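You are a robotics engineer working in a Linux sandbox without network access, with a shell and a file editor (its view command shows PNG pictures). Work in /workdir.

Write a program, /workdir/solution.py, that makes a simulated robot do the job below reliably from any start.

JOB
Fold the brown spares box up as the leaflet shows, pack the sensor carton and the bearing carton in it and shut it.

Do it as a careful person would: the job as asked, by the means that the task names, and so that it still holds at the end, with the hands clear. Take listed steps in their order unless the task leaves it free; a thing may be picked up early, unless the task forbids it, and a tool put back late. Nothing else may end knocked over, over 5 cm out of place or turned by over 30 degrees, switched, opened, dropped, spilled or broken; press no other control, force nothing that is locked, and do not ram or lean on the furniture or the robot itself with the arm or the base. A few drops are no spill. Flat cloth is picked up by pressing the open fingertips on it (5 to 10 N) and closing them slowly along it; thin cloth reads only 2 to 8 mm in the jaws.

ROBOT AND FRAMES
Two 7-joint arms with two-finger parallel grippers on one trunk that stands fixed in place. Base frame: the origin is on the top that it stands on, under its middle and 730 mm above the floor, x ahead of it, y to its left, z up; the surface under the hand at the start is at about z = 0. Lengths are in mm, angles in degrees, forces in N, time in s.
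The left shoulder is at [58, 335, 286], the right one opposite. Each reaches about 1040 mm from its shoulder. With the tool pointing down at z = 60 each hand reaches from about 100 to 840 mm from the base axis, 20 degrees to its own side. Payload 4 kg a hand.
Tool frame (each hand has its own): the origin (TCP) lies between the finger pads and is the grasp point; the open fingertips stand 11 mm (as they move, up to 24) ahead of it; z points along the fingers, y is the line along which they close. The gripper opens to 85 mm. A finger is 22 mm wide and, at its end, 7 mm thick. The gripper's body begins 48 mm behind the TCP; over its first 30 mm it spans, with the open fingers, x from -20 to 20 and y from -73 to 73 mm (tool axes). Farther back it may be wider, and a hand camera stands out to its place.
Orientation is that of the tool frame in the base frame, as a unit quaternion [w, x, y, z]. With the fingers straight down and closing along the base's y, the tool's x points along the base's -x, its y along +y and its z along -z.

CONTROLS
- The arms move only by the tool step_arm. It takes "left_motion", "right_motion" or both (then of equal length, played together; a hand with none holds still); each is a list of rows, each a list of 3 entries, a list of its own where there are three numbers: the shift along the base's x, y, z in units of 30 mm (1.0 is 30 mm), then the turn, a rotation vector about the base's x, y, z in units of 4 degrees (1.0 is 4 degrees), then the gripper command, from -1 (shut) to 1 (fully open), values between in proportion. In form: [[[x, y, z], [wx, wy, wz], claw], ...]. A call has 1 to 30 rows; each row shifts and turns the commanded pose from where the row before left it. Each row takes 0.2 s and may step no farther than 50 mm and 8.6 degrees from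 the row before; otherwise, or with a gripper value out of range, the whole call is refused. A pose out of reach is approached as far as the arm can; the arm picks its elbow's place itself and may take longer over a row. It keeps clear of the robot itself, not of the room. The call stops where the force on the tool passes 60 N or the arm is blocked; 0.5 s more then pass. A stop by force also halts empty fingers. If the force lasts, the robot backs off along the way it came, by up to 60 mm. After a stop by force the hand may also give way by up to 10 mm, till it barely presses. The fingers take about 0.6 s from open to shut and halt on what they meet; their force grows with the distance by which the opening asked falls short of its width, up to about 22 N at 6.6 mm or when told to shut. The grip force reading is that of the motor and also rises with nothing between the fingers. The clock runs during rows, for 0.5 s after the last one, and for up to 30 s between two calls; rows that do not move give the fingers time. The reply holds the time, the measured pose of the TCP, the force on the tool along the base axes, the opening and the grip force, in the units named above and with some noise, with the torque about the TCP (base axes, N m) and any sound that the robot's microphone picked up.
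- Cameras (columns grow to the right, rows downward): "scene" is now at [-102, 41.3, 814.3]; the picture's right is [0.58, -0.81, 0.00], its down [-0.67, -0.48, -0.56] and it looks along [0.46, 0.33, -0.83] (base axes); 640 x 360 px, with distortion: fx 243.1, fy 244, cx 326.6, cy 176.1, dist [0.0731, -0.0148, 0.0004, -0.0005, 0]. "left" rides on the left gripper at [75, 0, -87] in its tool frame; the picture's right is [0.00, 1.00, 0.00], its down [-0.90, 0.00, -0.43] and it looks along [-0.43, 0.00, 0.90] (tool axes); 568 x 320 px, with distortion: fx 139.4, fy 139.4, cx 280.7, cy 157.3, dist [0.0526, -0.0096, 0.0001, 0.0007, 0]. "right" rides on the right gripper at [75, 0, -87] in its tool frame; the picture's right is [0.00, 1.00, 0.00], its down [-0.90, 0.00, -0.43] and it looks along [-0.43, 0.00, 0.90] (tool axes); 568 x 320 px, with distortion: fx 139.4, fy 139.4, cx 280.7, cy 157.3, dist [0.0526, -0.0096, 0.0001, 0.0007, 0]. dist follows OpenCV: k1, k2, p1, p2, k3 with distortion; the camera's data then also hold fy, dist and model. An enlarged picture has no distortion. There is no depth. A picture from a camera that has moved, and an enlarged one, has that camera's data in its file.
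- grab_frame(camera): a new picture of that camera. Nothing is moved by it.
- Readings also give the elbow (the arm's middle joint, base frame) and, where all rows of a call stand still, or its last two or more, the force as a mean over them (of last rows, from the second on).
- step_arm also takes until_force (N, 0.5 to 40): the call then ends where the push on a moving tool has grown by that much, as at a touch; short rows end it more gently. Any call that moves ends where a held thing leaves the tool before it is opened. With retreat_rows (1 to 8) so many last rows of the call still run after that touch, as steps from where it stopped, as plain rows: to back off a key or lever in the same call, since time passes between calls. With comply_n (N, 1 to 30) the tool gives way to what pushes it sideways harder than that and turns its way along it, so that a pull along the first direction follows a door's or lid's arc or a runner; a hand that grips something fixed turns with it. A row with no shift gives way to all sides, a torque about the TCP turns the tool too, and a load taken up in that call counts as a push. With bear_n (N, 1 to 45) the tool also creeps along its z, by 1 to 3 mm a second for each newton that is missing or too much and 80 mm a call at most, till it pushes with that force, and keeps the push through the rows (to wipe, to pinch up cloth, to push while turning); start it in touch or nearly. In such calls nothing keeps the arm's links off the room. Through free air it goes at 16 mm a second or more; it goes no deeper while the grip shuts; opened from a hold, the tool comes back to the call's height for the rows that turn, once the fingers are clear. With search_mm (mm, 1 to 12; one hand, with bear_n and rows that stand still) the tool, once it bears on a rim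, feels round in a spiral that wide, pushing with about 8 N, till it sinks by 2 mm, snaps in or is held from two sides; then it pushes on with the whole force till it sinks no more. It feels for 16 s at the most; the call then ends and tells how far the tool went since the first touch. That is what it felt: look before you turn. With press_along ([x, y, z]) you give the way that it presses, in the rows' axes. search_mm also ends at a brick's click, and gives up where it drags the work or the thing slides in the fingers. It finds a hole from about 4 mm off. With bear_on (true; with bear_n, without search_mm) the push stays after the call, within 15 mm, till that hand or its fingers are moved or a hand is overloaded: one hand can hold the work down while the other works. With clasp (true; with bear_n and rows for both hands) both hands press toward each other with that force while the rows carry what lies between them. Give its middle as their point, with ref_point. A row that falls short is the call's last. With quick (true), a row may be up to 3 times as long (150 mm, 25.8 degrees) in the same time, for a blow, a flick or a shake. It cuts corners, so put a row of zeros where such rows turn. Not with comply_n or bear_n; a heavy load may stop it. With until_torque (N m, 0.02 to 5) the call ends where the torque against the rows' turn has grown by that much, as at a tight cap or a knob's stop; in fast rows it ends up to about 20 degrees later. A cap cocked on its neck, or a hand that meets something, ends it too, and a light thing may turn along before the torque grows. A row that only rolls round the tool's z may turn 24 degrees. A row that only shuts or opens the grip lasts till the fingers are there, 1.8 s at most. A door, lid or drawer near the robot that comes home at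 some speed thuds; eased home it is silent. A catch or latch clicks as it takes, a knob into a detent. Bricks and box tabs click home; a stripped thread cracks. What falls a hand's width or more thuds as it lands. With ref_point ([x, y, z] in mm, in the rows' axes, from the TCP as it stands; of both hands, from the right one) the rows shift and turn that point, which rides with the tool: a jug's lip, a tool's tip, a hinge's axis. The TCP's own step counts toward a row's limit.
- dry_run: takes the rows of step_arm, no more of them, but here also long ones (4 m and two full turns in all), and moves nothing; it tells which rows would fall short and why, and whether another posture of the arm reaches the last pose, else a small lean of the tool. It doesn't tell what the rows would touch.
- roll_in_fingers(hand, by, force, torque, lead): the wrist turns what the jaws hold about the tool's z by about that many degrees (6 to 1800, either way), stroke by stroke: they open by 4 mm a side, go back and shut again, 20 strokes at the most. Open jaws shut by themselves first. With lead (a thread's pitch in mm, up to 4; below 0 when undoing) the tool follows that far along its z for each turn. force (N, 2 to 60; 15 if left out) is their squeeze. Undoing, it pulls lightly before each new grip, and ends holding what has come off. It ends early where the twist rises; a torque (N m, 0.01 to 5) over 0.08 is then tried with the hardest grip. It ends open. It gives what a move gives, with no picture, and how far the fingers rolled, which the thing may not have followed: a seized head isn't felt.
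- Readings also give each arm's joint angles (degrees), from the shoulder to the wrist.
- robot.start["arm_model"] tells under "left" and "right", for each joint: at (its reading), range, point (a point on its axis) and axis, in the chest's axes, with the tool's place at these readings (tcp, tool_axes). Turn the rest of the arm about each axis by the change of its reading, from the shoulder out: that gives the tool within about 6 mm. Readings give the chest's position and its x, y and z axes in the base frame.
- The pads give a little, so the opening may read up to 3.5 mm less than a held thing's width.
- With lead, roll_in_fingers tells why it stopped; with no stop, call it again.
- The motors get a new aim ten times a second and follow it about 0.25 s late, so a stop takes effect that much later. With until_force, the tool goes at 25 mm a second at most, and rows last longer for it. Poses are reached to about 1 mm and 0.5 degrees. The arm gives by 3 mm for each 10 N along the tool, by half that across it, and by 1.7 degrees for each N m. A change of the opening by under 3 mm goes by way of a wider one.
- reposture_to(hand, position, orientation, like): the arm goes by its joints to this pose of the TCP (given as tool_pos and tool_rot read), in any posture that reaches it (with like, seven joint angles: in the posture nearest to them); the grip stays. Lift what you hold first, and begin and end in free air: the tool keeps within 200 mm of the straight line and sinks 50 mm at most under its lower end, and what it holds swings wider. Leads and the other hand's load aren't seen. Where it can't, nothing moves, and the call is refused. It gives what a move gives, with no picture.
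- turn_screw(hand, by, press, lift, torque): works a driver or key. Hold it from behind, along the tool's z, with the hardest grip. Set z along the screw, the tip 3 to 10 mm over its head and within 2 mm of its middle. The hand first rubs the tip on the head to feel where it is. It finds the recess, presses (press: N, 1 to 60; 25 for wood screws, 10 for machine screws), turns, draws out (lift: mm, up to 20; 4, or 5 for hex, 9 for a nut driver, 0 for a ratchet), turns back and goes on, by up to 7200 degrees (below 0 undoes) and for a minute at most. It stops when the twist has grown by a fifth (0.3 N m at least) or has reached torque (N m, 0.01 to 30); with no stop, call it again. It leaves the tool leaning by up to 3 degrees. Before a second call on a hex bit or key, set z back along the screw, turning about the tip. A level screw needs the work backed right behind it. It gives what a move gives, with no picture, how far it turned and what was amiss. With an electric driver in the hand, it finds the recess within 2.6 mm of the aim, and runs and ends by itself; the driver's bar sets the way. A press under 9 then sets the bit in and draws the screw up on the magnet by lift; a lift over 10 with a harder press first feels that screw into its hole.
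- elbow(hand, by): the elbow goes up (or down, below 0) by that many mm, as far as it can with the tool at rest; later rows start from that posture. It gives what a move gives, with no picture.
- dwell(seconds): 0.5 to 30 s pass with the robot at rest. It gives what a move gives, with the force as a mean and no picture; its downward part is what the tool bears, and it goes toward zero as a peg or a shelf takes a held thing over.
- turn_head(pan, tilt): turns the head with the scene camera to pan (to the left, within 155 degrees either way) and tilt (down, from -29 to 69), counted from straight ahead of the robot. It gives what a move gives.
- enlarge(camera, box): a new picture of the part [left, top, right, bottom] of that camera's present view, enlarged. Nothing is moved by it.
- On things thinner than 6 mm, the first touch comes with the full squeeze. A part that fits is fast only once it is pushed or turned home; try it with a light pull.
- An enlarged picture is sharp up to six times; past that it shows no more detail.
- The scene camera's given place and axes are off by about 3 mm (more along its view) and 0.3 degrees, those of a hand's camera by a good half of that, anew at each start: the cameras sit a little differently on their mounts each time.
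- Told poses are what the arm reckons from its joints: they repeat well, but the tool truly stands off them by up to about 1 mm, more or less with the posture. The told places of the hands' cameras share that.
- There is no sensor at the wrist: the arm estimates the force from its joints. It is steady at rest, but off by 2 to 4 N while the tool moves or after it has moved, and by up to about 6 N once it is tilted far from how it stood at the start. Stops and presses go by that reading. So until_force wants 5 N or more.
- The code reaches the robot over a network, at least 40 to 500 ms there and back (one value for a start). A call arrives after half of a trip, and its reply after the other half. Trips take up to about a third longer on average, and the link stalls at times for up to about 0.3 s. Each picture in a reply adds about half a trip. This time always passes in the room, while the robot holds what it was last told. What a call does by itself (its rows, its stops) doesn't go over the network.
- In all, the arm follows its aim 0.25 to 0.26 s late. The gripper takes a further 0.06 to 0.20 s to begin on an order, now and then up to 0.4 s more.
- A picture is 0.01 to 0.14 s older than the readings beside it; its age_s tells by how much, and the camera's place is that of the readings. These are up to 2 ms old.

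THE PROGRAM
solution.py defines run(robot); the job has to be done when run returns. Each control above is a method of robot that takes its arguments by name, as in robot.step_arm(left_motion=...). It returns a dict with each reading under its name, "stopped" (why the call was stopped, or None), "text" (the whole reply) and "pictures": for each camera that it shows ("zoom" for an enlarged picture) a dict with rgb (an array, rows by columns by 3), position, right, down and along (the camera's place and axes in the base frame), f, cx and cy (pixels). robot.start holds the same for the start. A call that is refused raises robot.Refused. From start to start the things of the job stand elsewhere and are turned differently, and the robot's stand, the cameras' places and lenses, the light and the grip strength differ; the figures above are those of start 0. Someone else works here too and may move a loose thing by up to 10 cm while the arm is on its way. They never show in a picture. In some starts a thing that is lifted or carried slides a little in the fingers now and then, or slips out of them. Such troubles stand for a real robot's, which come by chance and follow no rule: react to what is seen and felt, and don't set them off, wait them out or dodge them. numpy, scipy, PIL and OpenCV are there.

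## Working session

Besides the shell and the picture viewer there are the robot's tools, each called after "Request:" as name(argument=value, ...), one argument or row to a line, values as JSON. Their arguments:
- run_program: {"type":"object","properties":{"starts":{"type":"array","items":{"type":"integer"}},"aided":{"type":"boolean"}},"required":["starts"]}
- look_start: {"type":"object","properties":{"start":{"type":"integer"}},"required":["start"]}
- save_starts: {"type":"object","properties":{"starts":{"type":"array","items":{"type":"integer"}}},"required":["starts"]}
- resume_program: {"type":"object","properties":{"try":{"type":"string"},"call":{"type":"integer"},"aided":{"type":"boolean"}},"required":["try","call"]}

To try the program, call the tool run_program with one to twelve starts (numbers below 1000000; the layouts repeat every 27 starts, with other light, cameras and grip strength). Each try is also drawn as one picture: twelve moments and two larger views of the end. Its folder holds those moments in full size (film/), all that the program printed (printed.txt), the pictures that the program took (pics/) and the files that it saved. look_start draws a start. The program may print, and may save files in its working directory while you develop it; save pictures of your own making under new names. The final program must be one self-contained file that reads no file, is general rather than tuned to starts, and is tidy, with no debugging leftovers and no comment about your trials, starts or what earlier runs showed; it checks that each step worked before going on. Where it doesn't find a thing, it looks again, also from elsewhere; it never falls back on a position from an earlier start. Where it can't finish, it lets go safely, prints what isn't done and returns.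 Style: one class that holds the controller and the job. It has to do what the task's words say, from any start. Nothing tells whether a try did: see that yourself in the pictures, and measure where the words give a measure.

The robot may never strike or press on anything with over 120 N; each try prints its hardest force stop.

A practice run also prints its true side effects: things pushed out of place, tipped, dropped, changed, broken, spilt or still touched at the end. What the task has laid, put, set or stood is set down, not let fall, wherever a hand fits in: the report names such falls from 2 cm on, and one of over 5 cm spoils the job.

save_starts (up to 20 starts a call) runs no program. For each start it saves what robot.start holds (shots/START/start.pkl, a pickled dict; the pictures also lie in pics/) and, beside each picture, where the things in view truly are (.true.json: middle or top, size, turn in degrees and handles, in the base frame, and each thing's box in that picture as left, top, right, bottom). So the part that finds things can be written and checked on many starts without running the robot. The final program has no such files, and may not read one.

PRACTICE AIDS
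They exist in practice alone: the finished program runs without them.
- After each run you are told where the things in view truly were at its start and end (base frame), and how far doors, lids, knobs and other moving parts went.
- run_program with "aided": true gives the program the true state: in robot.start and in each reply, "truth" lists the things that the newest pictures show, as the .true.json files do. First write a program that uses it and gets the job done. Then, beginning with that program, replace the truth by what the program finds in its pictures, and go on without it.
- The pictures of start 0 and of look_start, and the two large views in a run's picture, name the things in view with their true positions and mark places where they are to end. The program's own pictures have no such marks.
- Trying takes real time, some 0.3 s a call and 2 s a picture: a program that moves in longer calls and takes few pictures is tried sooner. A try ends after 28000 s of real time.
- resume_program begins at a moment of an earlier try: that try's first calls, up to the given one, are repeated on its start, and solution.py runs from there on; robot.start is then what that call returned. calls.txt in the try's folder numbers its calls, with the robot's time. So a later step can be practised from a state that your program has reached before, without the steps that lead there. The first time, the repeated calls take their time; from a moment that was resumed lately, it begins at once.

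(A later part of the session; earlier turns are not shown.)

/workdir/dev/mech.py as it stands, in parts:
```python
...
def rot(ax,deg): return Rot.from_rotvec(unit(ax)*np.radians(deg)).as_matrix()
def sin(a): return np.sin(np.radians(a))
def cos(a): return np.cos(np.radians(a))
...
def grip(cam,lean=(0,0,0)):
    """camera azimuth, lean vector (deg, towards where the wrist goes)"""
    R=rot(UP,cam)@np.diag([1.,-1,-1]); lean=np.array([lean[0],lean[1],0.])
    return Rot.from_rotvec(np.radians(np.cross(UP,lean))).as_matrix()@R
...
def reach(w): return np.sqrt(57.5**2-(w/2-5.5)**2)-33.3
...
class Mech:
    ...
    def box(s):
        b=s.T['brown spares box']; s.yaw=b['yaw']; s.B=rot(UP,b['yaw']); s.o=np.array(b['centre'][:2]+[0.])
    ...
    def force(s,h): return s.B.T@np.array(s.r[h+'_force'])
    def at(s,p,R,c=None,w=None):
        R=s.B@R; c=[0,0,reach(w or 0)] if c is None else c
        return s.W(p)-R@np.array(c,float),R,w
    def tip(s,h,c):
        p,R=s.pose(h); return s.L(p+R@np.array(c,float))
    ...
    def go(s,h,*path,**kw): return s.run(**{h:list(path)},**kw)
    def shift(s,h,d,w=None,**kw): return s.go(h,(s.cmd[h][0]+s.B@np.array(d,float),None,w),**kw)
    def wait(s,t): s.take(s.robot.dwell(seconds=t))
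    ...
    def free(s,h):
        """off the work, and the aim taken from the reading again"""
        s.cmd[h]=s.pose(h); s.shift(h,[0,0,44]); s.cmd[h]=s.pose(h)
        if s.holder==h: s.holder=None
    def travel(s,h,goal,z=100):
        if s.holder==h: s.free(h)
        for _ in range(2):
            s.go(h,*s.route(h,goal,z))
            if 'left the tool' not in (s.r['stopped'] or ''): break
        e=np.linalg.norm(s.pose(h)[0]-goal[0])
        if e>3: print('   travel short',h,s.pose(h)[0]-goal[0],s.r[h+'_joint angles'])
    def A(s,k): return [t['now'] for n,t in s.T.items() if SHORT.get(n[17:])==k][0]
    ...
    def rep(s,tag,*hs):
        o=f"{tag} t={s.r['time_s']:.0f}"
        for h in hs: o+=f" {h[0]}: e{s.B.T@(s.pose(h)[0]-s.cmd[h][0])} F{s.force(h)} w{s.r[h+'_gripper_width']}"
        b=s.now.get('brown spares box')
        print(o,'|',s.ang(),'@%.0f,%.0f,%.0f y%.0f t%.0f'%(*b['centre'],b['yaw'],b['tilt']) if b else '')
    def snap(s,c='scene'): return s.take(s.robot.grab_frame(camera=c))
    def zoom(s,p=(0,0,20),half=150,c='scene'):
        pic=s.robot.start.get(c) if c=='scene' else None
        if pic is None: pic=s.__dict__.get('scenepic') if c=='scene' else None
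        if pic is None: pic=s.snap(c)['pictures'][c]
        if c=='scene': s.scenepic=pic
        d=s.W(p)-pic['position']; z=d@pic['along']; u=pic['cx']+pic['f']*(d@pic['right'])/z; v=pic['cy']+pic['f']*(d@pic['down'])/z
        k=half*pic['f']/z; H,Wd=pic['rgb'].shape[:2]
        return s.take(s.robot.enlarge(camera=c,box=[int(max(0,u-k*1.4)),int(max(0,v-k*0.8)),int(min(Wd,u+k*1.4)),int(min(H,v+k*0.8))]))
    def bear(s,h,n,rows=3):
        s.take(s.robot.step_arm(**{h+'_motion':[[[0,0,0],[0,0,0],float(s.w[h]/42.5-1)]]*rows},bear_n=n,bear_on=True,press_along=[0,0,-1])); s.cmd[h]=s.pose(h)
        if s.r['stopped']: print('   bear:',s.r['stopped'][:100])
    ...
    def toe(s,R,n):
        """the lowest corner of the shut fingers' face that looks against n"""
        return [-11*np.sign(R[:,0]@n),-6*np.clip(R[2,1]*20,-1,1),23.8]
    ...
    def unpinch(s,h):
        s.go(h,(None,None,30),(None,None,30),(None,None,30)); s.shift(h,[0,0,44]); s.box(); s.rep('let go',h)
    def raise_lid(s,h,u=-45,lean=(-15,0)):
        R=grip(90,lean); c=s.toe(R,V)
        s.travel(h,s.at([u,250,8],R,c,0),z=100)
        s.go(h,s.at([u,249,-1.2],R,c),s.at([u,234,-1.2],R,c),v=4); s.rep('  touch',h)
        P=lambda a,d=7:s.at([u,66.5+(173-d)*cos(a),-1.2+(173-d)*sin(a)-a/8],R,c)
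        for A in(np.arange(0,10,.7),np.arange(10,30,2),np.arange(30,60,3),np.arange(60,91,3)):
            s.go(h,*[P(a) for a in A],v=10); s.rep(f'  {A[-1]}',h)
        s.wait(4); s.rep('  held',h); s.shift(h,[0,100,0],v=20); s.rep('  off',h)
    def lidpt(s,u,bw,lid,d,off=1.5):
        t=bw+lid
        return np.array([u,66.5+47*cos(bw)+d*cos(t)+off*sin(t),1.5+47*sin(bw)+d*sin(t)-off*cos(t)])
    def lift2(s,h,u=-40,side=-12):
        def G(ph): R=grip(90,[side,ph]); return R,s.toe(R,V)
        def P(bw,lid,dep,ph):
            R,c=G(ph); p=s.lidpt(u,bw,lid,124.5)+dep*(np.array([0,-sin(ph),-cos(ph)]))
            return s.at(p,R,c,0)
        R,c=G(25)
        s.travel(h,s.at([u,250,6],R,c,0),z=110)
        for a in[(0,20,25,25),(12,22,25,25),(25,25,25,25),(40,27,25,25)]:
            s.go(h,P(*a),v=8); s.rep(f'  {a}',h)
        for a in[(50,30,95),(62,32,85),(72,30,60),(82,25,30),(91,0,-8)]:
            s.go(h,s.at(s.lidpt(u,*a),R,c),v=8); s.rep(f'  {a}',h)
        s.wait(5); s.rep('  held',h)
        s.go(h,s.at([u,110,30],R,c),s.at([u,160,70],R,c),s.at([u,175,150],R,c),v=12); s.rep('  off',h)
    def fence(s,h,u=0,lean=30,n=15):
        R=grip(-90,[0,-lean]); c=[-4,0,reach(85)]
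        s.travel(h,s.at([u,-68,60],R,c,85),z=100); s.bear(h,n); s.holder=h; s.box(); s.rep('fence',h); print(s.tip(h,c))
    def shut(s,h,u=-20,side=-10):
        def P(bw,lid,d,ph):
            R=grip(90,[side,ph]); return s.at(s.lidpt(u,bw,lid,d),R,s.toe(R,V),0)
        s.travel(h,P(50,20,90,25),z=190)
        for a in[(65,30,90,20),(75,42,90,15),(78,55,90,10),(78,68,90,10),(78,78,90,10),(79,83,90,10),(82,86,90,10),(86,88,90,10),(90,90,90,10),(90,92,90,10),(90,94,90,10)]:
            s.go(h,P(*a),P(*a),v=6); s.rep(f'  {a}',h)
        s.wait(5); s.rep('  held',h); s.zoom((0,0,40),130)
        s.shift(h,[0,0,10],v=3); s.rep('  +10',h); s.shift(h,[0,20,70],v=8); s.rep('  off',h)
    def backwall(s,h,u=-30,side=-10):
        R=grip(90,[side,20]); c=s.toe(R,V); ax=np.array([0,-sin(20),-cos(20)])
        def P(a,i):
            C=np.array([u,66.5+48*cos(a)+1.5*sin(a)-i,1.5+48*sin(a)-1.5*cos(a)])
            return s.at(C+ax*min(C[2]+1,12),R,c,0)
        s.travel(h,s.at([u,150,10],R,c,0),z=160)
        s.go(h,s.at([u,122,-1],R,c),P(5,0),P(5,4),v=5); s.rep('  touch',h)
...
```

View /workdir/pics/a.png

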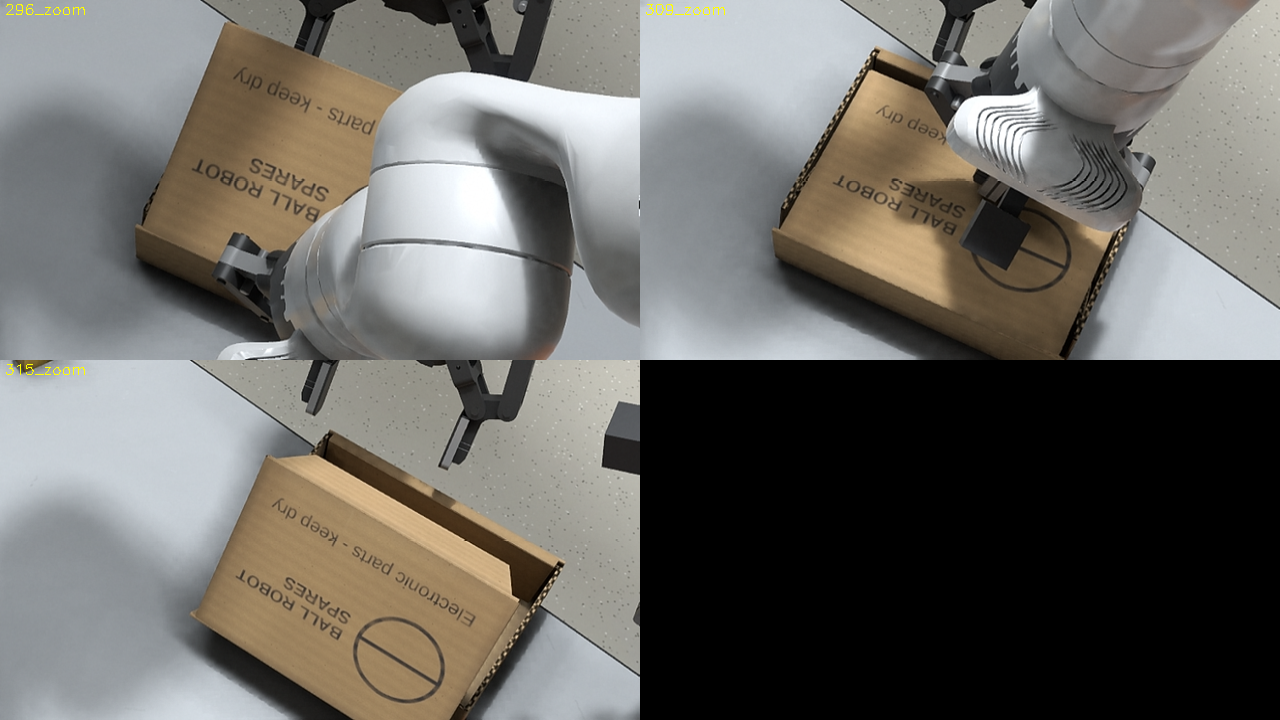

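```bash
cd /workdir
python - <<'E'
s=open('dev/mech.py').read()
i=s.index("    def raise_lid(")
s=s[:i]+'''    def lidpt(s,u,bw,lid,d,off=1.5):
        t=bw+lid
        return np.array([u,66.5+47*cos(bw)+d*cos(t)+off*sin(t),1.5+47*sin(bw)+d*sin(t)-off*cos(t)])
    def lift(s,h):
        R=grip(90,[0,35]); H=np.array([-82,66.5,1.5]); p=np.array([0,108,31.])
        P=lambda a,back=0,w=None:s.at(H+rot(U,a)@(p-R[:,2]*back),rot(U,a)@R,[0,0,0],w)
        s.travel(h,P(0,45,36),z=110); s.go(h,P(0),v=15); s.go(h,*[(None,None,0)]*3); s.rep('  pinched',h)
        for A in(range(3,21,3),range(21,41,3),range(41,60,3)):
            s.go(h,*[P(a) for a in A]); s.rep(f'  {A[-1]}',h)
        s.wait(3); s.go(h,*[(None,None,30)]*3); s.go(h,P(59,45)); s.rep('  let go',h)
    def onlid(s,u,bw,lid,d,ph,side=-10):
        R=grip(90,[side,ph]); return s.at(s.lidpt(u,bw,lid,d),R,s.toe(R,V),0)
    def backwall(s,h,u=-30):
        R=grip(90,[-10,25]); c=s.toe(R,V)
        P=lambda a:s.at(s.lidpt(u,a,0,124.5)+25*np.array([0,-sin(25),-cos(25)]),R,c,0)
        s.travel(h,P(20),z=170)
        s.go(h,*[P(a) for a in range(25,66,5)],v=10); s.rep('  65',h)
        for a in[(75,5,90),(85,8,75),(93,12,60)]:
            s.go(h,s.onlid(u,*a,25),v=8); s.rep(f'  {a}',h)
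        s.wait(5); s.rep('  held',h)
        s.go(h,s.onlid(u,75,0,85,25),P(60),P(45),P(35),v=12); s.shift(h,[0,20,90]); s.rep('  off',h)
    def fence(s,h,u=0,lean=30,n=15):
        R=grip(-90,[0,-lean]); c=[-4,0,reach(85)]
        s.travel(h,s.at([u,-68,58],R,c,85),z=100); s.bear(h,n); s.holder=h; s.box(); s.rep('fence',h); print(s.tip(h,c))
    def shut(s,h,u=-20):
        R=grip(90,[-10,25]); c=s.toe(R,V)
        P=lambda a:s.at(s.lidpt(u,a,0,124.5)+25*np.array([0,-sin(25),-cos(25)]),R,c,0)
        s.travel(h,P(40),z=190); s.go(h,*[P(a) for a in range(45,66,5)],v=10)
        for a in[(80,8,85,25),(92,15,70,25),(92,35,65,15),(90,55,65,8),(85,70,65,4),(83,82,65,0),(85,88,65,0),(90,90,65,0),(95,88,65,0),(97,90,65,0)]:
            s.go(h,s.onlid(u,*a),s.onlid(u,*a),v=6); s.rep(f'  {a}',h)
        s.wait(5); s.rep('  held',h); s.zoom((0,0,40),130)
        s.shift(h,[0,0,8],v=3); s.rep('  +8',h); s.shift(h,[0,60,90],v=8); s.rep('  off',h)
'''
open('dev/mech.py','w').write(s)
E
cat > dev/tail.py <<'E'
def run(robot):
    s=Mech(robot); s.snap(); s.box(); s.w['left']=0
    s.lift('right'); s.backwall('right')
    s.unpinch('left'); s.fence('left')
    s.shut('right')
    s.free('left'); s.rep('end'); s.zoom((0,0,40),150)
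E
cat dev/mech.py dev/tail.py > solution.py
```

```text
(no output)
```

Request:
resume_program(
  try="025_start11",
  call=205,
  aided=true,
)

```text
start 11: the program ran to its end; ended at 469 s after 41 calls; force stops 0; side effects: none; picture: runs/028_start11/film.png
truly, at the start (base frame, mm): brown spares box middle [320.0, 314.0, 2.0], turned 85.0 degrees; sensor carton middle [229.0, 518.0, 10.0], turned 53.0 degrees; brown spares box inside top [319.0, 315.0, 3.0], turned 85.0 degrees; bearing carton middle [396.0, 543.0, 10.0], turned 164.0 degrees; brown spares box left front ear middle [402.0, 197.0, 2.0], turned to -0.0 degrees (shut 90.0, open 0.0); brown spares box left side middle [310.0, 205.0, 2.0], turned to 0.0 degrees (shut 90.0, open 0.0); brown spares box right side middle [330.0, 424.0, 2.0], turned to 0.0 degrees (shut 90.0, open 0.0); brown spares box left back ear middle [221.0, 213.0, 2.0], turned to 0.0 degrees (shut 90.0, open 0.0); brown spares box right front ear middle [422.0, 416.0, 2.0], turned to -0.0 degrees (shut 90.0, open 0.0); brown spares box right back ear middle [241.0, 432.0, 2.0], turned to 0.0 degrees (shut 90.0, open 0.0); brown spares box front wall middle [410.0, 306.0, 2.0], turned to -0.0 degrees (shut 90.0, open 0.0); brown spares box wall top middle [437.0, 304.0, 2.0], turned to -0.0 degrees (shut 90.0, open 0.0); brown spares box inner wall middle [463.0, 301.0, 2.0], turned to -0.0 degrees (shut 90.0, open 0.0); orange t-shirt middle [265.0, -202.0, 13.0], its own corners (two of the hem, then the upper outer ends) [[434.0, -37.0, 16.0], [442.0, -377.0, 8.0], [223.0, -330.0, 1.0], [125.0, -14.0, 5.0]], the middle of its top edge [162.0, -294.0, 2.0], 55% lying open; brown spares box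 left lid wing middle [134.0, 232.0, 2.0], turned to 0.0 degrees (shut 90.0, open 0.0); brown spares box back wall middle [230.0, 323.0, 2.0], turned to -0.0 degrees (shut 90.0, open 0.0)
truly, at the end (base frame, mm): brown spares box middle [370.0, 260.0, 2.0], turned 105.0 degrees; sensor carton middle [229.0, 518.0, 10.0], turned 53.0 degrees; brown spares box inside top [369.0, 259.0, 3.0], turned 105.0 degrees; bearing carton middle [396.0, 543.0, 10.0], turned 164.0 degrees; brown spares box wall top middle [432.0, 276.0, 49.0], turned to 85.2 degrees (shut 90.0, open 0.0); brown spares box front wall middle [435.0, 277.0, 25.0], turned to 89.4 degrees (shut 90.0, open 0.0); brown spares box inner wall middle [428.0, 275.0, 26.0], turned to 93.9 degrees (shut 90.0, open 0.0); brown spares box left front ear middle [446.0, 220.0, 25.0], turned to 89.6 degrees (shut 90.0, open 0.0); brown spares box right front ear middle [417.0, 331.0, 25.0], turned to 89.6 degrees (shut 90.0, open 0.0); brown spares box left side middle [392.0, 176.0, 25.0], turned to 89.4 degrees (shut 90.0, open 0.0); brown spares box right side middle [348.0, 343.0, 25.0], turned to 90.3 degrees (shut 90.0, open 0.0); brown spares box left back ear middle [321.0, 184.0, 25.0], turned to 82.9 degrees (shut 90.0, open 0.0); brown spares box right back ear middle [293.0, 301.0, 25.0], turned to 87.1 degrees (shut 90.0, open 0.0); brown spares box back wall middle [284.0, 237.0, 7.0], turned to 13.1 degrees (shut 90.0, open 0.0); brown spares box left lid wing middle [225.0, 137.0, 43.0], turned to 90.2 degrees (shut 90.0, open 0.0); brown spares box lid middle [203.0, 216.0, 25.0], turned to -1.0 degrees (shut 90.0, open 0.0)
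truly, parts that move: brown spares box left front ear turns from 90 (shut) to 0 (open) degrees: -0 at the start, -0 to 89.6 on the way, 89.6 at the end; brown spares box left side turns from 90 (shut) to 0 (open) degrees: 0 at the start, 0 to 90 on the way, 89.4 at the end; brown spares box right side turns from 90 (shut) to 0 (open) degrees: 0 at the start, 0 to 90.3 on the way, 90.3 at the end; brown spares box left back ear turns from 90 (shut) to 0 (open) degrees: 0 at the start, 0 to 86.9 on the way, 82.9 at the end; brown spares box right front ear turns from 90 (shut) to 0 (open) degrees: -0 at the start, -0 to 89.6 on the way, 89.6 at the end; brown spares box right back ear turns from 90 (shut) to 0 (open) degrees: 0 at the start, 0 to 87.5 on the way, 87.1 at the end; brown spares box front wall turns from 90 (shut) to 0 (open) degrees: -0 at the start, -0 to 89.4 on the way, 89.4 at the end; brown spares box wall top turns from 90 (shut) to 0 (open) degrees: -0 at the start, -0 to 86.5 on the way, 85.2 at the end
1 LW=90 FL=95 @370,260,2 y105 t0
  off t=431 r: e[ 0.6 -0.4  0.4] F[ 1.8  0.5 -1.6] w0.0 | RS=90 LS=90 RBE=87 LBE=83 WT=86 IW=95 BW=13 RW=101 LW=90 FL=93 @370,260,2 y105 t0
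let go t=433 l: e[-0.6 -0.   0.1] F[-0.6 -0.2  0.3] w30.4 | RS=90 LS=90 RBE=87 LBE=83 WT=85 IW=94 BW=13 RW=101 LW=90 FL=93 @370,260,2 y105 t0
fence t=438 l: e[0. 0. 0.] F[-0.6 -1.3 14.8] w85.6 | RS=90 LS=90 RBE=87 LBE=83 WT=85 IW=94 BW=13 RW=101 LW=90 FL=93 @370,260,3 y105 t1
[ -0.9 -69.2  47.8]
  (80, 8, 85, 25) t=445 r: e[ 0.6 -0.2  0.9] F[ 1.7  0.8 -1.7] w0.0 | RS=90 LS=89 RBE=87 LBE=83 WT=85 IW=94 BW=13 RW=101 LW=90 FL=93 @370,260,2 y105 t0
  (92, 15, 70, 25) t=447 r: e[ 0.4 -0.1  0.6] F[ 2.2 -0.7 -1.7] w0.0 | RS=90 LS=89 RBE=87 LBE=83 WT=85 IW=94 BW=13 RW=101 LW=90 FL=93 @370,260,2 y105 t0
  (92, 35, 65, 15) t=449 r: e[ 0.8  0.1 -0.1] F[-0.7  0.5 -0.9] w0.0 | RS=90 LS=89 RBE=87 LBE=83 WT=85 IW=94 BW=13 RW=101 LW=90 FL=93 @370,260,2 y105 t0
  (90, 55, 65, 8) t=450 r: e[ 0.7 -0.1  0.5] F[-0.3 -0.7  0.2] w0.0 | RS=90 LS=89 RBE=87 LBE=83 WT=85 IW=94 BW=13 RW=101 LW=90 FL=93 @370,260,2 y105 t1
  (85, 70, 65, 4) t=451 r: e[ 1.1 -0.4  0.7] F[0.  0.  0.4] w0.0 | RS=90 LS=89 RBE=87 LBE=83 WT=85 IW=94 BW=13 RW=101 LW=90 FL=93 @370,260,2 y105 t1
  (83, 82, 65, 0) t=453 r: e[1.  0.4 0.5] F[1.4 1.6 1.2] w0.0 | RS=90 LS=89 RBE=87 LBE=83 WT=85 IW=94 BW=13 RW=101 LW=90 FL=93 @370,260,2 y105 t1
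  (85, 88, 65, 0) t=454 r: e[0.7 0.3 0.3] F[0.3 1.3 1.2] w0.0 | RS=90 LS=89 RBE=87 LBE=83 WT=85 IW=94 BW=13 RW=101 LW=90 FL=93 @370,260,2 y105 t1
  (90, 90, 65, 0) t=455 r: e[0.4 0.1 0.1] F[0.5 0.8 0.7] w0.0 | RS=90 LS=89 RBE=87 LBE=83 WT=85 IW=94 BW=13 RW=101 LW=90 FL=93 @370,260,2 y105 t1
  (95, 88, 65, 0) t=456 r: e[ 1.1  0.6 -0.2] F[ 1.6  0.8 -0.5] w0.0 | RS=90 LS=89 RBE=87 LBE=83 WT=85 IW=94 BW=13 RW=101 LW=90 FL=93 @370,260,2 y105 t1
  (97, 90, 65, 0) t=457 r: e[ 0.7 -0.2  0.3] F[ 1.3 -0.6 -0.3] w0.0 | RS=90 LS=89 RBE=87 LBE=83 WT=85 IW=94 BW=13 RW=101 LW=90 FL=93 @370,260,2 y105 t1
  held t=463 r: e[ 0.8 -0.   0.4] F[1.9 0.  0.1] w0.0 | RS=90 LS=89 RBE=87 LBE=83 WT=85 IW=94 BW=13 RW=101 LW=90 FL=93 @370,260,2 y105 t0
  +8 t=464 r: e[0.8 0.1 0.7] F[ 1.3  0.8 -0.8] w0.0 | RS=90 LS=89 RFE=90 RBE=87 LBE=83 FW=89 WT=85 IW=94 BW=13 RW=101 LW=90 @370,260,2 y105 t0
  off t=468 r: e[ 1.1  0.3 -0.1] F[-0.6  1.4 -0.9] w0.0 | RS=90 LS=89 RFE=90 RBE=87 LBE=83 FW=89 WT=85 IW=94 BW=13 RW=101 LW=90 @370,260,2 y105 t0
end t=469 | RS=90 LS=89 RFE=90 RBE=87 LBE=83 FW=89 WT=85 IW=94 BW=13 RW=101 LW=90 @370,260,2 y105 t0
```

```bash
cd /workdir; head -12 runs/028_start11/printed.txt | cut -c1-200; sed -n '204,228p' runs/028_start11/calls.txt | tr '\n' ';'
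```

```text
  pinched t=396 r: e[-0.4  0.3 -0.1] F[ 1.2 -0.7 -0.3] w2.9 | RS=90 LS=90 RBE=87 LBE=83 WT=86 IW=94 RW=101 LW=90 FL=95 @370,260,2 y105 t0
  18 t=398 r: e[-0.5  0.7 -0.7] F[ 0.5  1.8 -3.1] w2.9 | RS=90 LS=90 RBE=87 LBE=83 WT=86 IW=94 BW=10 LID=6 RW=101 LW=90 FL=95 @371,260,4 y105 t1
  39 t=400 r: e[-0.2  1.3  0.2] F[-0.6  4.8 -1.3] w2.9 | RS=90 LS=90 RBE=87 LBE=84 WT=86 IW=94 BW=31 LID=7 RW=101 LW=90 FL=95 @371,260,4 y105 t1
  59 t=402 r: e[-0.4  1.2 -0.1] F[1.  4.2 0.9] w2.9 | RS=90 LS=90 RBE=88 LBE=87 WT=86 IW=94 BW=54 LID=5 RW=101 LW=90 FL=95 @371,260,2 y105 t1
  let go t=408 r: e[-0.6 -0.3 -0.1] F[0.4 0.3 0.9] w29.9 | RS=90 LS=90 RBE=87 LBE=83 WT=86 IW=95 BW=17 RW=101 LW=90 FL=95 @370,260,2 y105 t0
  65 t=416 r: e[-0.1 -0.3  0.6] F[ 1.3  0.1 -0.6] w0.0 | RS=90 LS=90 RBE=87 LBE=83 WT=86 IW=95 BW=14 RW=101 LW=90 FL=96 @370,260,2 y105 t0
  (75, 5, 90) t=417 r: e[ 0.8  0.  -0.3] F[ 0.1 -0.7 -0.9] w0.0 | RS=90 LS=90 RBE=87 LBE=83 WT=86 IW=95 BW=14 RW=101 LW=90 FL=96 @370,260,2 y105 t0
  (85, 8, 75) t=419 r: e[ 0.1 -0.2 -0.1] F[ 0.4  0.6 -1.4] w0.0 | RS=90 LS=90 RBE=87 LBE=83 WT=86 IW=95 BW=14 RW=101 LW=90 FL=96 @370,260,2 y105 t0
  (93, 12, 60) t=420 r: e[ 0.6 -0.3  0.2] F[ 2.1  0.8 -1.6] w0.0 | RS=90 LS=90 RBE=87 LBE=83 WT=86 IW=95 BW=14 RW=101 LW=90 FL=96 @370,260,2 y105 t0
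  held t=426 r: e[ 0.5 -0.5  0.1] F[ 0.7  1.2 -1.3] w0.0 | RS=90 LS=90 RBE=87 LBE=83 WT=86 IW=95 BW=14 RW=101 LW=90 FL=95 @370,260,2 y105 t0
  off t=431 r: e[ 0.6 -0.4  0.4] F[ 1.8  0.5 -1.6] w0.0 | RS=90 LS=90 RBE=87 LBE=83 WT=86 IW=95 BW=13 RW=101 LW=90 FL=93 @370,260,2 y105 t0
let go t=433 l: e[-0.6 -0.   0.1] F[-0.6 -0.2  0.3] w30.4 | RS=90 LS=90 RBE=87 LBE=83 WT=85 IW=94 BW=13 RW=101 LW=90 FL=93 @370,260,2 y105 t0
204 388.0 s step_arm;205 389.7 s step_arm;206 389.8 s grab_frame;207 393.5 s step_arm;208 394.9 s step_arm;209 396.5 s step_arm;210 398.4 s step_arm;211 400.4 s step_arm;212 402.4 s step_arm;213 406.0 s dwell;214 407.6 s step_arm;215 408.4 s step_arm;216 411.3 s step_arm;217 415.6 s step_arm;218 417.2 s step_arm;219 418.6 s step_arm;220 420.0 s step_arm;221 425.6 s dwell;222 429.4 s step_arm;223 430.8 s step_arm;224 432.4 s step_arm;225 433.2 s step_arm;226 436.7 s step_arm;227 437.9 s step_arm;228 439.3 s step_arm;
```

```bash
cd /workdir; python - <<'E'
s=open('dev/mech.py').read()
s=s.replace('''        s.travel(h,P(20),z=170)
        s.go(h,*[P(a) for a in range(25,66,5)],v=10); s.rep('  65',h)''','''        s.travel(h,s.at([u,252,3],R,c,0),z=170)
        s.go(h,*[P(a) for a in range(10,66,5)],v=10); s.rep('  65',h)''')
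s=s.replace('''P(60),P(45),P(35),v=12); s.shift(h,[0,20,90]); s.rep('  off',h)''','''*[P(a) for a in range(60,9,-10)],v=15); s.rep('  off',h)''')
s=s.replace('''        s.travel(h,P(40),z=190); s.go(h,*[P(a) for a in range(45,66,5)],v=10)''','''        s.go(h,*[P(a) for a in range(15,66,5)],v=12)''')
open('dev/mech.py','w').write(s)
E
cat > dev/tail.py <<'E'
def run(robot):
    s=Mech(robot); s.snap(); s.box(); s.w['left']=0
    s.backwall('right')
    s.unpinch('left'); s.fence('left',n=12)
    s.shut('right')
    s.free('left'); s.rep('end'); s.zoom((0,0,40),150)
E
cat dev/mech.py dev/tail.py > solution.py
```

```text
(no output)
```

Request:
resume_program(
  try="028_start11",
  call=215,
  aided=true,
)

```text
start 11: the program ran to its end; ended at 470 s after 30 calls; force stops 0; side effects: spares lid is still touched; picture: runs/029_start11/film.png
truly, at the start (base frame, mm): brown spares box middle [320.0, 314.0, 2.0], turned 85.0 degrees; sensor carton middle [229.0, 518.0, 10.0], turned 53.0 degrees; brown spares box inside top [319.0, 315.0, 3.0], turned 85.0 degrees; bearing carton middle [396.0, 543.0, 10.0], turned 164.0 degrees; brown spares box left front ear middle [402.0, 197.0, 2.0], turned to -0.0 degrees (shut 90.0, open 0.0); brown spares box left side middle [310.0, 205.0, 2.0], turned to 0.0 degrees (shut 90.0, open 0.0); brown spares box right side middle [330.0, 424.0, 2.0], turned to 0.0 degrees (shut 90.0, open 0.0); brown spares box left back ear middle [221.0, 213.0, 2.0], turned to 0.0 degrees (shut 90.0, open 0.0); brown spares box right front ear middle [422.0, 416.0, 2.0], turned to -0.0 degrees (shut 90.0, open 0.0); brown spares box right back ear middle [241.0, 432.0, 2.0], turned to 0.0 degrees (shut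 90.0, open 0.0); brown spares box front wall middle [410.0, 306.0, 2.0], turned to -0.0 degrees (shut 90.0, open 0.0); brown spares box wall top middle [437.0, 304.0, 2.0], turned to -0.0 degrees (shut 90.0, open 0.0); brown spares box inner wall middle [463.0, 301.0, 2.0], turned to -0.0 degrees (shut 90.0, open 0.0); orange t-shirt middle [265.0, -202.0, 13.0], its own corners (two of the hem, then the upper outer ends) [[434.0, -37.0, 16.0], [442.0, -377.0, 8.0], [223.0, -330.0, 1.0], [125.0, -14.0, 5.0]], the middle of its top edge [162.0, -294.0, 2.0], 55% lying open; brown spares box left lid wing middle [134.0, 232.0, 2.0], turned to 0.0 degrees (shut 90.0, open 0.0); brown spares box back wall middle [230.0, 323.0, 2.0], turned to -0.0 degrees (shut 90.0, open 0.0)
truly, at the end (base frame, mm): brown spares box middle [374.0, 263.0, 2.0], turned 105.0 degrees; sensor carton middle [229.0, 518.0, 10.0], turned 53.0 degrees; brown spares box inside top [372.0, 263.0, 3.0], turned 105.0 degrees; bearing carton middle [396.0, 543.0, 10.0], turned 164.0 degrees; brown spares box lid flap middle [341.0, 254.0, 153.0], turned to 95.5 degrees (shut 90.0, open 0.0); brown spares box wall top middle [435.0, 279.0, 48.0], turned to 91.3 degrees (shut 90.0, open 0.0); brown spares box lid middle [306.0, 245.0, 102.0], turned to 45.5 degrees (shut 90.0, open 0.0); brown spares box front wall middle [438.0, 280.0, 25.0], turned to 89.4 degrees (shut 90.0, open 0.0); brown spares box inner wall middle [431.0, 278.0, 25.0], turned to 87.9 degrees (shut 90.0, open 0.0); brown spares box left lid wing middle [344.0, 170.0, 99.0], turned to 90.2 degrees (shut 90.0, open 0.0); brown spares box right lid wing middle [302.0, 325.0, 99.0], turned to 101.2 degrees (shut 90.0, open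 0.0); brown spares box left side middle [396.0, 179.0, 25.0], turned to 89.5 degrees (shut 90.0, open 0.0); brown spares box right side middle [352.0, 347.0, 25.0], turned to 90.2 degrees (shut 90.0, open 0.0); brown spares box back wall middle [299.0, 243.0, 22.0], turned to 62.0 degrees (shut 90.0, open 0.0); brown spares box left back ear middle [327.0, 188.0, 25.0], turned to 87.5 degrees (shut 90.0, open 0.0); brown spares box right back ear middle [296.0, 304.0, 25.0], turned to 87.9 degrees (shut 90.0, open 0.0)
truly, parts that move: brown spares box left front ear turns from 90 (shut) to 0 (open) degrees: -0 at the start, -0 to -0 on the way, -0 at the end; brown spares box left side turns from 90 (shut) to 0 (open) degrees: 0 at the start, 0 to 90 on the way, 89.5 at the end; brown spares box right side turns from 90 (shut) to 0 (open) degrees: 0 at the start, 0 to 90.3 on the way, 90.2 at the end; brown spares box left back ear turns from 90 (shut) to 0 (open) degrees: 0 at the start, 0 to 111.4 on the way, 87.5 at the end; brown spares box right front ear turns from 90 (shut) to 0 (open) degrees: -0 at the start, -0 to -0 on the way, -0 at the end; brown spares box right back ear turns from 90 (shut) to 0 (open) degrees: 0 at the start, 0 to 111.8 on the way, 87.9 at the end; brown spares box front wall turns from 90 (shut) to 0 (open) degrees: -0 at the start, -0 to 90.5 on the way, 89.4 at the end; brown spares box wall top turns from 90 (shut) to 0 (open) degrees: -0 at the start, -0 to 91.4 on the way, 91.3 at the end
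  0.1  0. ] F[ 0.1 -0.1 -0.6] w30.4 | RS=90 LS=89 RBE=87 LBE=86 FW=89 WT=85 IW=94 BW=45 LID=4 RW=101 LW=90 FL=95 @370,260,2 y105 t0
fence t=439 l: e[0. 0. 0.] F[-0.7 -0.3  8. ] w85.6 | RS=90 LS=89 RBE=87 LBE=86 FW=89 WT=85 IW=94 BW=45 LID=4 RW=101 LW=90 FL=95 @370,260,2 y105 t0
[ -0.9 -68.2  48.1]
  (80, 8, 85, 25) t=446 r: e[ 1.2 -0.4  0.7] F[ 1.8  1.6 -1.7] w0.0 | RS=90 LS=89 RBE=89 LBE=89 FW=89 WT=85 IW=94 BW=79 LID=7 RW=101 LW=90 FL=95 @370,260,3 y105 t2
  (92, 15, 70, 25) t=448 r: e[0.9 0.5 1.2] F[0.9 1.8 0. ] w0.0 | RS=90 LS=89 RBE=90 LBE=90 FW=89 WT=85 IW=94 BW=90 LID=15 RW=101 LW=90 FL=95 @370,260,3 y105 t1
  (92, 35, 65, 15) t=450 r: e[0.3 0.2 0.9] F[-0.4  0.5  1.8] w0.0 | RS=90 LS=89 RBE=90 LBE=90 FW=89 WT=85 IW=94 BW=90 LID=36 RW=101 LW=90 FL=95 @370,260,2 y105 t0
  (90, 55, 65, 8) t=452 r: e[1.2 0.3 1.2] F[0.9 1.6 2.1] w0.0 | RS=90 LS=89 RBE=90 LBE=90 FW=89 WT=85 IW=94 BW=90 LID=52 RW=101 LW=90 FL=95 @370,260,2 y105 t0
  (85, 70, 65, 4) t=453 r: e[0.6 0.1 1.2] F[ 1.7 -0.2  2.5] w0.0 | RS=90 LS=89 RBE=90 LBE=90 FW=89 WT=85 IW=94 BW=90 LID=61 RW=101 LW=90 FL=95 @370,260,2 y105 t0
  (83, 82, 65, 0) t=454 r: e[0.9 0.7 1.5] F[1.  1.3 3.9] w0.0 | RS=90 LS=89 RBE=90 LBE=90 FW=89 WT=85 IW=94 BW=90 LID=71 RW=101 LW=90 FL=95 @370,260,2 y105 t0
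  (85, 88, 65, 0) t=456 r: e[0.9 4.  9.7] F[-4.4  9.2 17.4] w0.0 | RS=90 LS=89 RBE=90 LBE=90 FW=89 WT=85 IW=94 BW=91 LID=71 RW=101 LW=90 FL=95 @370,260,2 y105 t0
  (90, 90, 65, 0) t=457 r: e[ 2.6  6.1 17.3] F[-10.3  16.3  28.2] w0.0 | RS=90 LS=89 RBE=99 LBE=99 FW=89 WT=85 IW=94 BW=91 LID=70 RW=101 LW=90 FL=96 @372,262,1 y105 t0
  (95, 88, 65, 0) t=458 r: e[ 3.9  8.4 20.7] F[-9.6 21.3 34.3] w0.0 | RS=90 LS=89 RBE=110 LBE=110 FW=90 WT=88 IW=91 BW=91 LID=70 RW=101 LW=90 FL=98 @374,264,1 y105 t0
  (97, 90, 65, 0) t=459 r: e[ 5.   7.1 25.3] F[-9.8 20.4 38.2] w0.0 | RS=90 LS=89 RBE=112 LBE=111 FW=90 WT=90 IW=90 BW=92 LID=70 RW=101 LW=90 FL=98 @375,265,1 y104 t0
  held t=464 r: e[ 5.3  6.6 25.2] F[-8.5 19.  37.8] w0.0 | RS=90 LS=89 RBE=112 LBE=111 FW=90 WT=91 IW=88 BW=91 LID=70 RW=101 LW=90 FL=98 @376,266,1 y104 t0
  +8 t=466 r: e[ 5.4  6.4 17.4] F[-4.8 16.4 26.8] w0.0 | RS=90 LS=89 RBE=112 LBE=111 FW=90 WT=91 IW=88 BW=91 LID=70 RW=101 LW=90 FL=98 @376,266,1 y104 t0
  off t=469 r: e[ 1.3 -0.3  0.3] F[ 1.4  0.6 -0.3] w0.0 | RS=90 LS=90 RBE=88 LBE=88 FW=90 WT=91 IW=88 BW=62 LID=45 RW=101 LW=90 FL=96 @375,263,2 y105 t0
end t=470 | RS=90 LS=90 RBE=88 LBE=88 FW=89 WT=91 IW=88 BW=62 LID=46 RW=101 LW=90 FL=96 @374,263,2 y105 t0
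```

```bash
cd /workdir; head -8 runs/029_start11/printed.txt | cut -c1-200; sed -n '215,232p' runs/029_start11/calls.txt | tr '\n' ';'; python - <<'E'
s=open('dev/mech.py').read()
s=s.replace('''R=grip(-90,[0,-lean]); c=[-4,0,reach(85)]
        s.travel(h,s.at([u,-68,58],R,c,85),z=100)''','''R=grip(-90,[0,-lean]); c=[-11,0,reach(85)]
        s.travel(h,s.at([u,-57,62],R,c,85),z=100)''').replace("def fence(s,h,u=0,lean=30,n=15)","def fence(s,h,u=0,lean=26,n=12)")
s=s.replace("[(80,8,85,25),(92,15,70,25),(92,35,65,15),(90,55,65,8),(85,70,65,4),(83,82,65,0),(85,88,65,0),(90,90,65,0),(95,88,65,0),(97,90,65,0)]:\n            s.go(h,s.onlid(u,*a),s.onlid(u,*a),v=6); s.rep(f'  {a}',h)",
"[(80,8,85,25),(92,15,70,25),(92,35,65,15),(90,55,65,8),(90,68,65,4),(90,75,65,2),(90,82,65,0),(90,88,65,0),(90,92,65,0),(92,94,65,0)]:\n            s.go(h,s.onlid(u,*a),s.onlid(u,*a),v=6); s.rep(f'  {a}',h)\n            if s.force(h)[2]>15: break")
s=s.replace("s.wait(5); s.rep('  held',h); s.zoom((0,0,40),130)\n        s.shift(h,[0,0,8]","s.free('left'); s.rep('  freed',h); s.shift(h,[0,-4,-3],v=2); s.rep('  pushed',h); s.wait(5); s.rep('  held',h); s.zoom((0,0,40),130)\n        s.shift(h,[0,0,8]")
s=s.replace("s.shift(h,[0,60,90],v=8); s.rep('  off',h)","s.shift(h,[0,0,8],v=3); s.rep('  +16',h); s.shift(h,[0,120,110],v=12); s.rep('  off',h)")
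open('dev/mech.py','w').write(s)
E
cat > dev/tail.py <<'E'
def run(robot):
    s=Mech(robot); s.snap(); s.box(); s.w['left']=30
    s.fence('left')
    s.shut('right')
    s.wait(5); s.rep('end'); s.zoom((0,0,40),150)
E
cat dev/mech.py dev/tail.py > solution.py
```

```text
   travel short right [-0.2 -0.5  5.8] [104.2, 43.5, 9.0, 113.7, 61.2, 19.8, 38.6]
  65 t=417 r: e[ 0.2 -0.2  0.9] F[ 1.1  2.  -1.5] w0.0 | RS=90 LS=89 RBE=88 LBE=87 FW=90 WT=86 IW=95 BW=58 LID=8 RW=101 LW=90 FL=95 @370,260,3 y105 t1
  (75, 5, 90) t=419 r: e[ 0.6 -0.6  0.7] F[ 2.1  1.9 -0.6] w0.0 | RS=90 LS=89 RBE=89 LBE=88 FW=90 WT=86 IW=95 BW=72 LID=8 RW=101 LW=90 FL=95 @370,260,2 y105 t1
  (85, 8, 75) t=420 r: e[ 0.4  0.3 -0.1] F[1.2 1.  0. ] w0.0 | RS=90 LS=89 RBE=89 LBE=89 FW=90 WT=86 IW=95 BW=85 LID=7 RW=101 LW=90 FL=95 @370,260,2 y105 t0
  (93, 12, 60) t=422 r: e[0.6 0.  0.4] F[0.6 3.6 1. ] w0.0 | RS=90 LS=89 RBE=90 LBE=90 FW=90 WT=86 IW=95 BW=91 LID=15 RW=101 LW=90 FL=95 @371,260,2 y105 t0
  held t=428 r: e[ 0.5 -0.1  0.4] F[1.1 3.4 0.3] w0.0 | RS=90 LS=89 RBE=90 LBE=90 FW=90 WT=86 IW=95 BW=91 LID=15 RW=101 LW=90 FL=95 @371,260,2 y105 t0
  off t=432 r: e[ 0.3 -0.5  1.9] F[-0.9  0.5  3.6] w0.0 | RS=90 LS=89 RBE=87 LBE=86 FW=90 WT=86 IW=95 BW=46 LID=4 RW=101 LW=90 FL=95 @370,260,2 y105 t0
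let go t=434 l: e[-0.8  0.1  0. ] F[ 0.1 -0.1 -0.6] w30.4 | RS=90 LS=89 RBE=87 LBE=86 FW=89 WT=85 IW=94 BW=45 LID=4 RW=101 LW=90 FL=95 @370,260,2 y105 t0
215 408.4 s step_arm;216 408.5 s grab_frame;217 411.8 s step_arm;218 417.4 s step_arm;219 419.1 s step_arm;220 420.5 s step_arm;221 421.9 s step_arm;222 427.5 s dwell;223 431.5 s step_arm;224 433.2 s step_arm;225 434.0 s step_arm;226 437.4 s step_arm;227 438.6 s step_arm;228 443.6 s step_arm;229 446.3 s step_arm;230 448.5 s step_arm;231 450.3 s step_arm;232 451.9 s step_arm;
```

Request:
resume_program(
  try="029_start11",
  call=225,
  aided=true,
)

```text
start 11: the program ran to its end; ended at 480 s after 24 calls; force stops 0; side effects: none; picture: runs/030_start11/film.png
truly, at the start (base frame, mm): brown spares box middle [320.0, 314.0, 2.0], turned 85.0 degrees; sensor carton middle [229.0, 518.0, 10.0], turned 53.0 degrees; brown spares box inside top [319.0, 315.0, 3.0], turned 85.0 degrees; bearing carton middle [396.0, 543.0, 10.0], turned 164.0 degrees; brown spares box left front ear middle [402.0, 197.0, 2.0], turned to -0.0 degrees (shut 90.0, open 0.0); brown spares box left side middle [310.0, 205.0, 2.0], turned to 0.0 degrees (shut 90.0, open 0.0); brown spares box right side middle [330.0, 424.0, 2.0], turned to 0.0 degrees (shut 90.0, open 0.0); brown spares box left back ear middle [221.0, 213.0, 2.0], turned to 0.0 degrees (shut 90.0, open 0.0); brown spares box right front ear middle [422.0, 416.0, 2.0], turned to -0.0 degrees (shut 90.0, open 0.0); brown spares box right back ear middle [241.0, 432.0, 2.0], turned to 0.0 degrees (shut 90.0, open 0.0); brown spares box front wall middle [410.0, 306.0, 2.0], turned to -0.0 degrees (shut 90.0, open 0.0); brown spares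 box wall top middle [437.0, 304.0, 2.0], turned to -0.0 degrees (shut 90.0, open 0.0); brown spares box inner wall middle [463.0, 301.0, 2.0], turned to -0.0 degrees (shut 90.0, open 0.0); orange t-shirt middle [265.0, -202.0, 13.0], its own corners (two of the hem, then the upper outer ends) [[434.0, -37.0, 16.0], [442.0, -377.0, 8.0], [223.0, -330.0, 1.0], [125.0, -14.0, 5.0]], the middle of its top edge [162.0, -294.0, 2.0], 55% lying open; brown spares box left lid wing middle [134.0, 232.0, 2.0], turned to 0.0 degrees (shut 90.0, open 0.0); brown spares box back wall middle [230.0, 323.0, 2.0], turned to -0.0 degrees (shut 90.0, open 0.0)
truly, at the end (base frame, mm): brown spares box middle [382.0, 263.0, 2.0], turned 106.0 degrees; sensor carton middle [229.0, 518.0, 10.0], turned 53.0 degrees; brown spares box inside top [380.0, 263.0, 3.0], turned 106.0 degrees; bearing carton middle [396.0, 543.0, 10.0], turned 164.0 degrees; brown spares box wall top middle [443.0, 281.0, 49.0], turned to 85.2 degrees (shut 90.0, open 0.0); brown spares box inner wall middle [439.0, 280.0, 26.0], turned to 93.9 degrees (shut 90.0, open 0.0); brown spares box front wall middle [446.0, 282.0, 25.0], turned to 89.4 degrees (shut 90.0, open 0.0); brown spares box left front ear middle [459.0, 226.0, 25.0], turned to 89.6 degrees (shut 90.0, open 0.0); brown spares box lid flap middle [345.0, 253.0, 147.0], turned to 95.2 degrees (shut 90.0, open 0.0); brown spares box lid middle [310.0, 243.0, 97.0], turned to 56.3 degrees (shut 90.0, open 0.0); brown spares box left side middle [406.0, 180.0, 25.0], turned to 89.5 degrees (shut 90.0, open 0.0); brown spares box right side middle [358.0, 346.0, 25.0], turned to 90.3 degrees (shut 90.0, open 0.0); brown spares box left lid wing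 middle [349.0, 169.0, 94.0], turned to 90.2 degrees (shut 90.0, open 0.0); brown spares box right lid wing middle [304.0, 323.0, 94.0], turned to 101.2 degrees (shut 90.0, open 0.0); brown spares box left back ear middle [336.0, 188.0, 25.0], turned to 86.8 degrees (shut 90.0, open 0.0); brown spares box right back ear middle [304.0, 303.0, 25.0], turned to 87.3 degrees (shut 90.0, open 0.0)
truly, parts that move: brown spares box left front ear turns from 90 (shut) to 0 (open) degrees: -0 at the start, -0 to 89.6 on the way, 89.6 at the end; brown spares box left side turns from 90 (shut) to 0 (open) degrees: 0 at the start, 0 to 89.5 on the way, 89.5 at the end; brown spares box right side turns from 90 (shut) to 0 (open) degrees: 0 at the start, 0 to 90.3 on the way, 90.3 at the end; brown spares box left back ear turns from 90 (shut) to 0 (open) degrees: 0 at the start, 0 to 90.1 on the way, 86.8 at the end; brown spares box right front ear turns from 90 (shut) to 0 (open) degrees: -0 at the start, -0 to -0 on the way, -0 at the end; brown spares box right back ear turns from 90 (shut) to 0 (open) degrees: 0 at the start, 0 to 90.1 on the way, 87.3 at the end; brown spares box front wall turns from 90 (shut) to 0 (open) degrees: -0 at the start, -0 to 90.4 on the way, 89.4 at the end; brown spares box wall top turns from 90 (shut) to 0 (open) degrees: -0 at the start, -0 to 86 on the way, 85.2 at the end
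95 @370,260,3 y105 t1
  (92, 15, 70, 25) t=449 r: e[ 0.8  0.8 -1. ] F[-0.   1.8  0.5] w0.0 | RS=90 LS=89 RBE=90 LBE=90 FW=89 WT=85 IW=94 BW=90 LID=16 RW=101 LW=90 FL=95 @370,260,2 y105 t1
  (92, 35, 65, 15) t=450 r: e[ 0.5  0.9 -0.3] F[1.1 2.4 1.6] w0.0 | RS=90 LS=89 RBE=90 LBE=90 FW=89 WT=85 IW=94 BW=90 LID=36 RW=101 LW=90 FL=95 @370,260,2 y105 t0
  (90, 55, 65, 8) t=452 r: e[ 0.6  0.5 -0.7] F[0.7 2.2 1.8] w0.0 | RS=90 LS=89 RBE=90 LBE=90 FW=89 WT=85 IW=94 BW=90 LID=54 RW=101 LW=90 FL=95 @370,260,2 y105 t0
  (90, 68, 65, 4) t=454 r: e[ 0.4  0.9 -0.7] F[1.4 1.8 1.8] w0.0 | RS=90 LS=89 RBE=90 LBE=90 FW=89 WT=85 IW=94 BW=90 LID=67 RW=101 LW=90 FL=95 @370,260,2 y105 t0
  (90, 75, 65, 2) t=455 r: e[ 0.6  0.8 -0.9] F[0.4 1.9 2.2] w0.0 | RS=90 LS=89 RBE=90 LBE=90 FW=89 WT=85 IW=94 BW=90 LID=74 RW=101 LW=90 FL=98 @370,260,2 y105 t0
  (90, 82, 65, 0) t=456 r: e[ 0.5  0.6 -0.2] F[2.1 1.3 1.2] w0.0 | RS=90 LS=89 RBE=90 LBE=90 FW=89 WT=85 IW=94 BW=90 LID=81 RW=101 LW=90 FL=97 @370,260,2 y105 t0
  (90, 88, 65, 0) t=457 r: e[ 0.5  0.3 -1.1] F[ 1.5 -0.7  1.7] w0.0 | RS=90 LS=89 RBE=90 LBE=90 FW=89 WT=85 IW=94 BW=90 LID=88 RW=101 LW=90 FL=95 @370,260,2 y105 t0
  (90, 92, 65, 0) t=458 r: e[0.2 0.4 0.2] F[2.  1.2 4.1] w0.0 | RS=90 LS=89 RBE=90 LBE=90 FW=89 WT=85 IW=94 BW=90 LID=91 RW=101 LW=90 FL=95 @370,260,2 y105 t0
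  (92, 94, 65, 0) t=459 r: e[0.5 1.5 3.4] F[ 0.1  3.  10. ] w0.0 | RS=90 LS=90 RBE=90 LBE=90 FW=89 WT=85 IW=94 BW=91 LID=93 RW=101 LW=90 FL=95 @370,260,2 y105 t0
  freed t=460 r: e[0.5 1.3 3.4] F[ 0.   3.1 10.4] w0.0 | RS=90 LS=90 RBE=90 LBE=90 FW=89 WT=85 IW=94 BW=91 LID=93 RW=101 LW=90 FL=95 @371,260,2 y105 t0
  pushed t=461 r: e[2.1 1.7 6. ] F[ 0.5  4.7 13. ] w0.0 | RS=90 LS=90 RBE=90 LBE=90 FW=89 WT=85 IW=94 BW=91 LID=93 RW=101 LW=90 FL=96 @373,262,2 y105 t0
  held t=467 r: e[2.2 1.2 6. ] F[ 1.3  4.  12.4] w0.0 | RS=90 LS=90 RBE=90 LBE=90 FW=89 WT=85 IW=94 BW=91 LID=93 RW=101 LW=90 FL=96 @374,262,2 y105 t0
  +8 t=468 r: e[ 0.6  0.5 -1.2] F[2.7 1.9 1. ] w0.0 | RS=90 LS=90 RBE=90 LBE=90 FW=89 WT=85 IW=94 BW=90 LID=93 RW=101 LW=90 FL=96 @374,261,2 y105 t0
  +16 t=470 r: e[ 0.2  0.8 -1.8] F[1.3 1.2 0.7] w0.0 | RS=90 LS=90 RBE=89 LBE=89 FW=89 WT=85 IW=94 BW=87 LID=88 RW=101 LW=90 FL=95 @376,261,2 y105 t0
  off t=474 r: e[ 0.5  1.1 -1.3] F[ 1.1 -0.6  0.5] w0.0 | RS=90 LS=90 RBE=87 LBE=87 FW=89 WT=85 IW=94 BW=52 LID=56 RW=101 LW=90 FL=95 @382,263,2 y106 t0
end t=480 | RS=90 LS=90 RBE=87 LBE=87 FW=89 WT=85 IW=94 BW=52 LID=56 RW=101 LW=90 FL=95 @382,263,2 y106 t0
```

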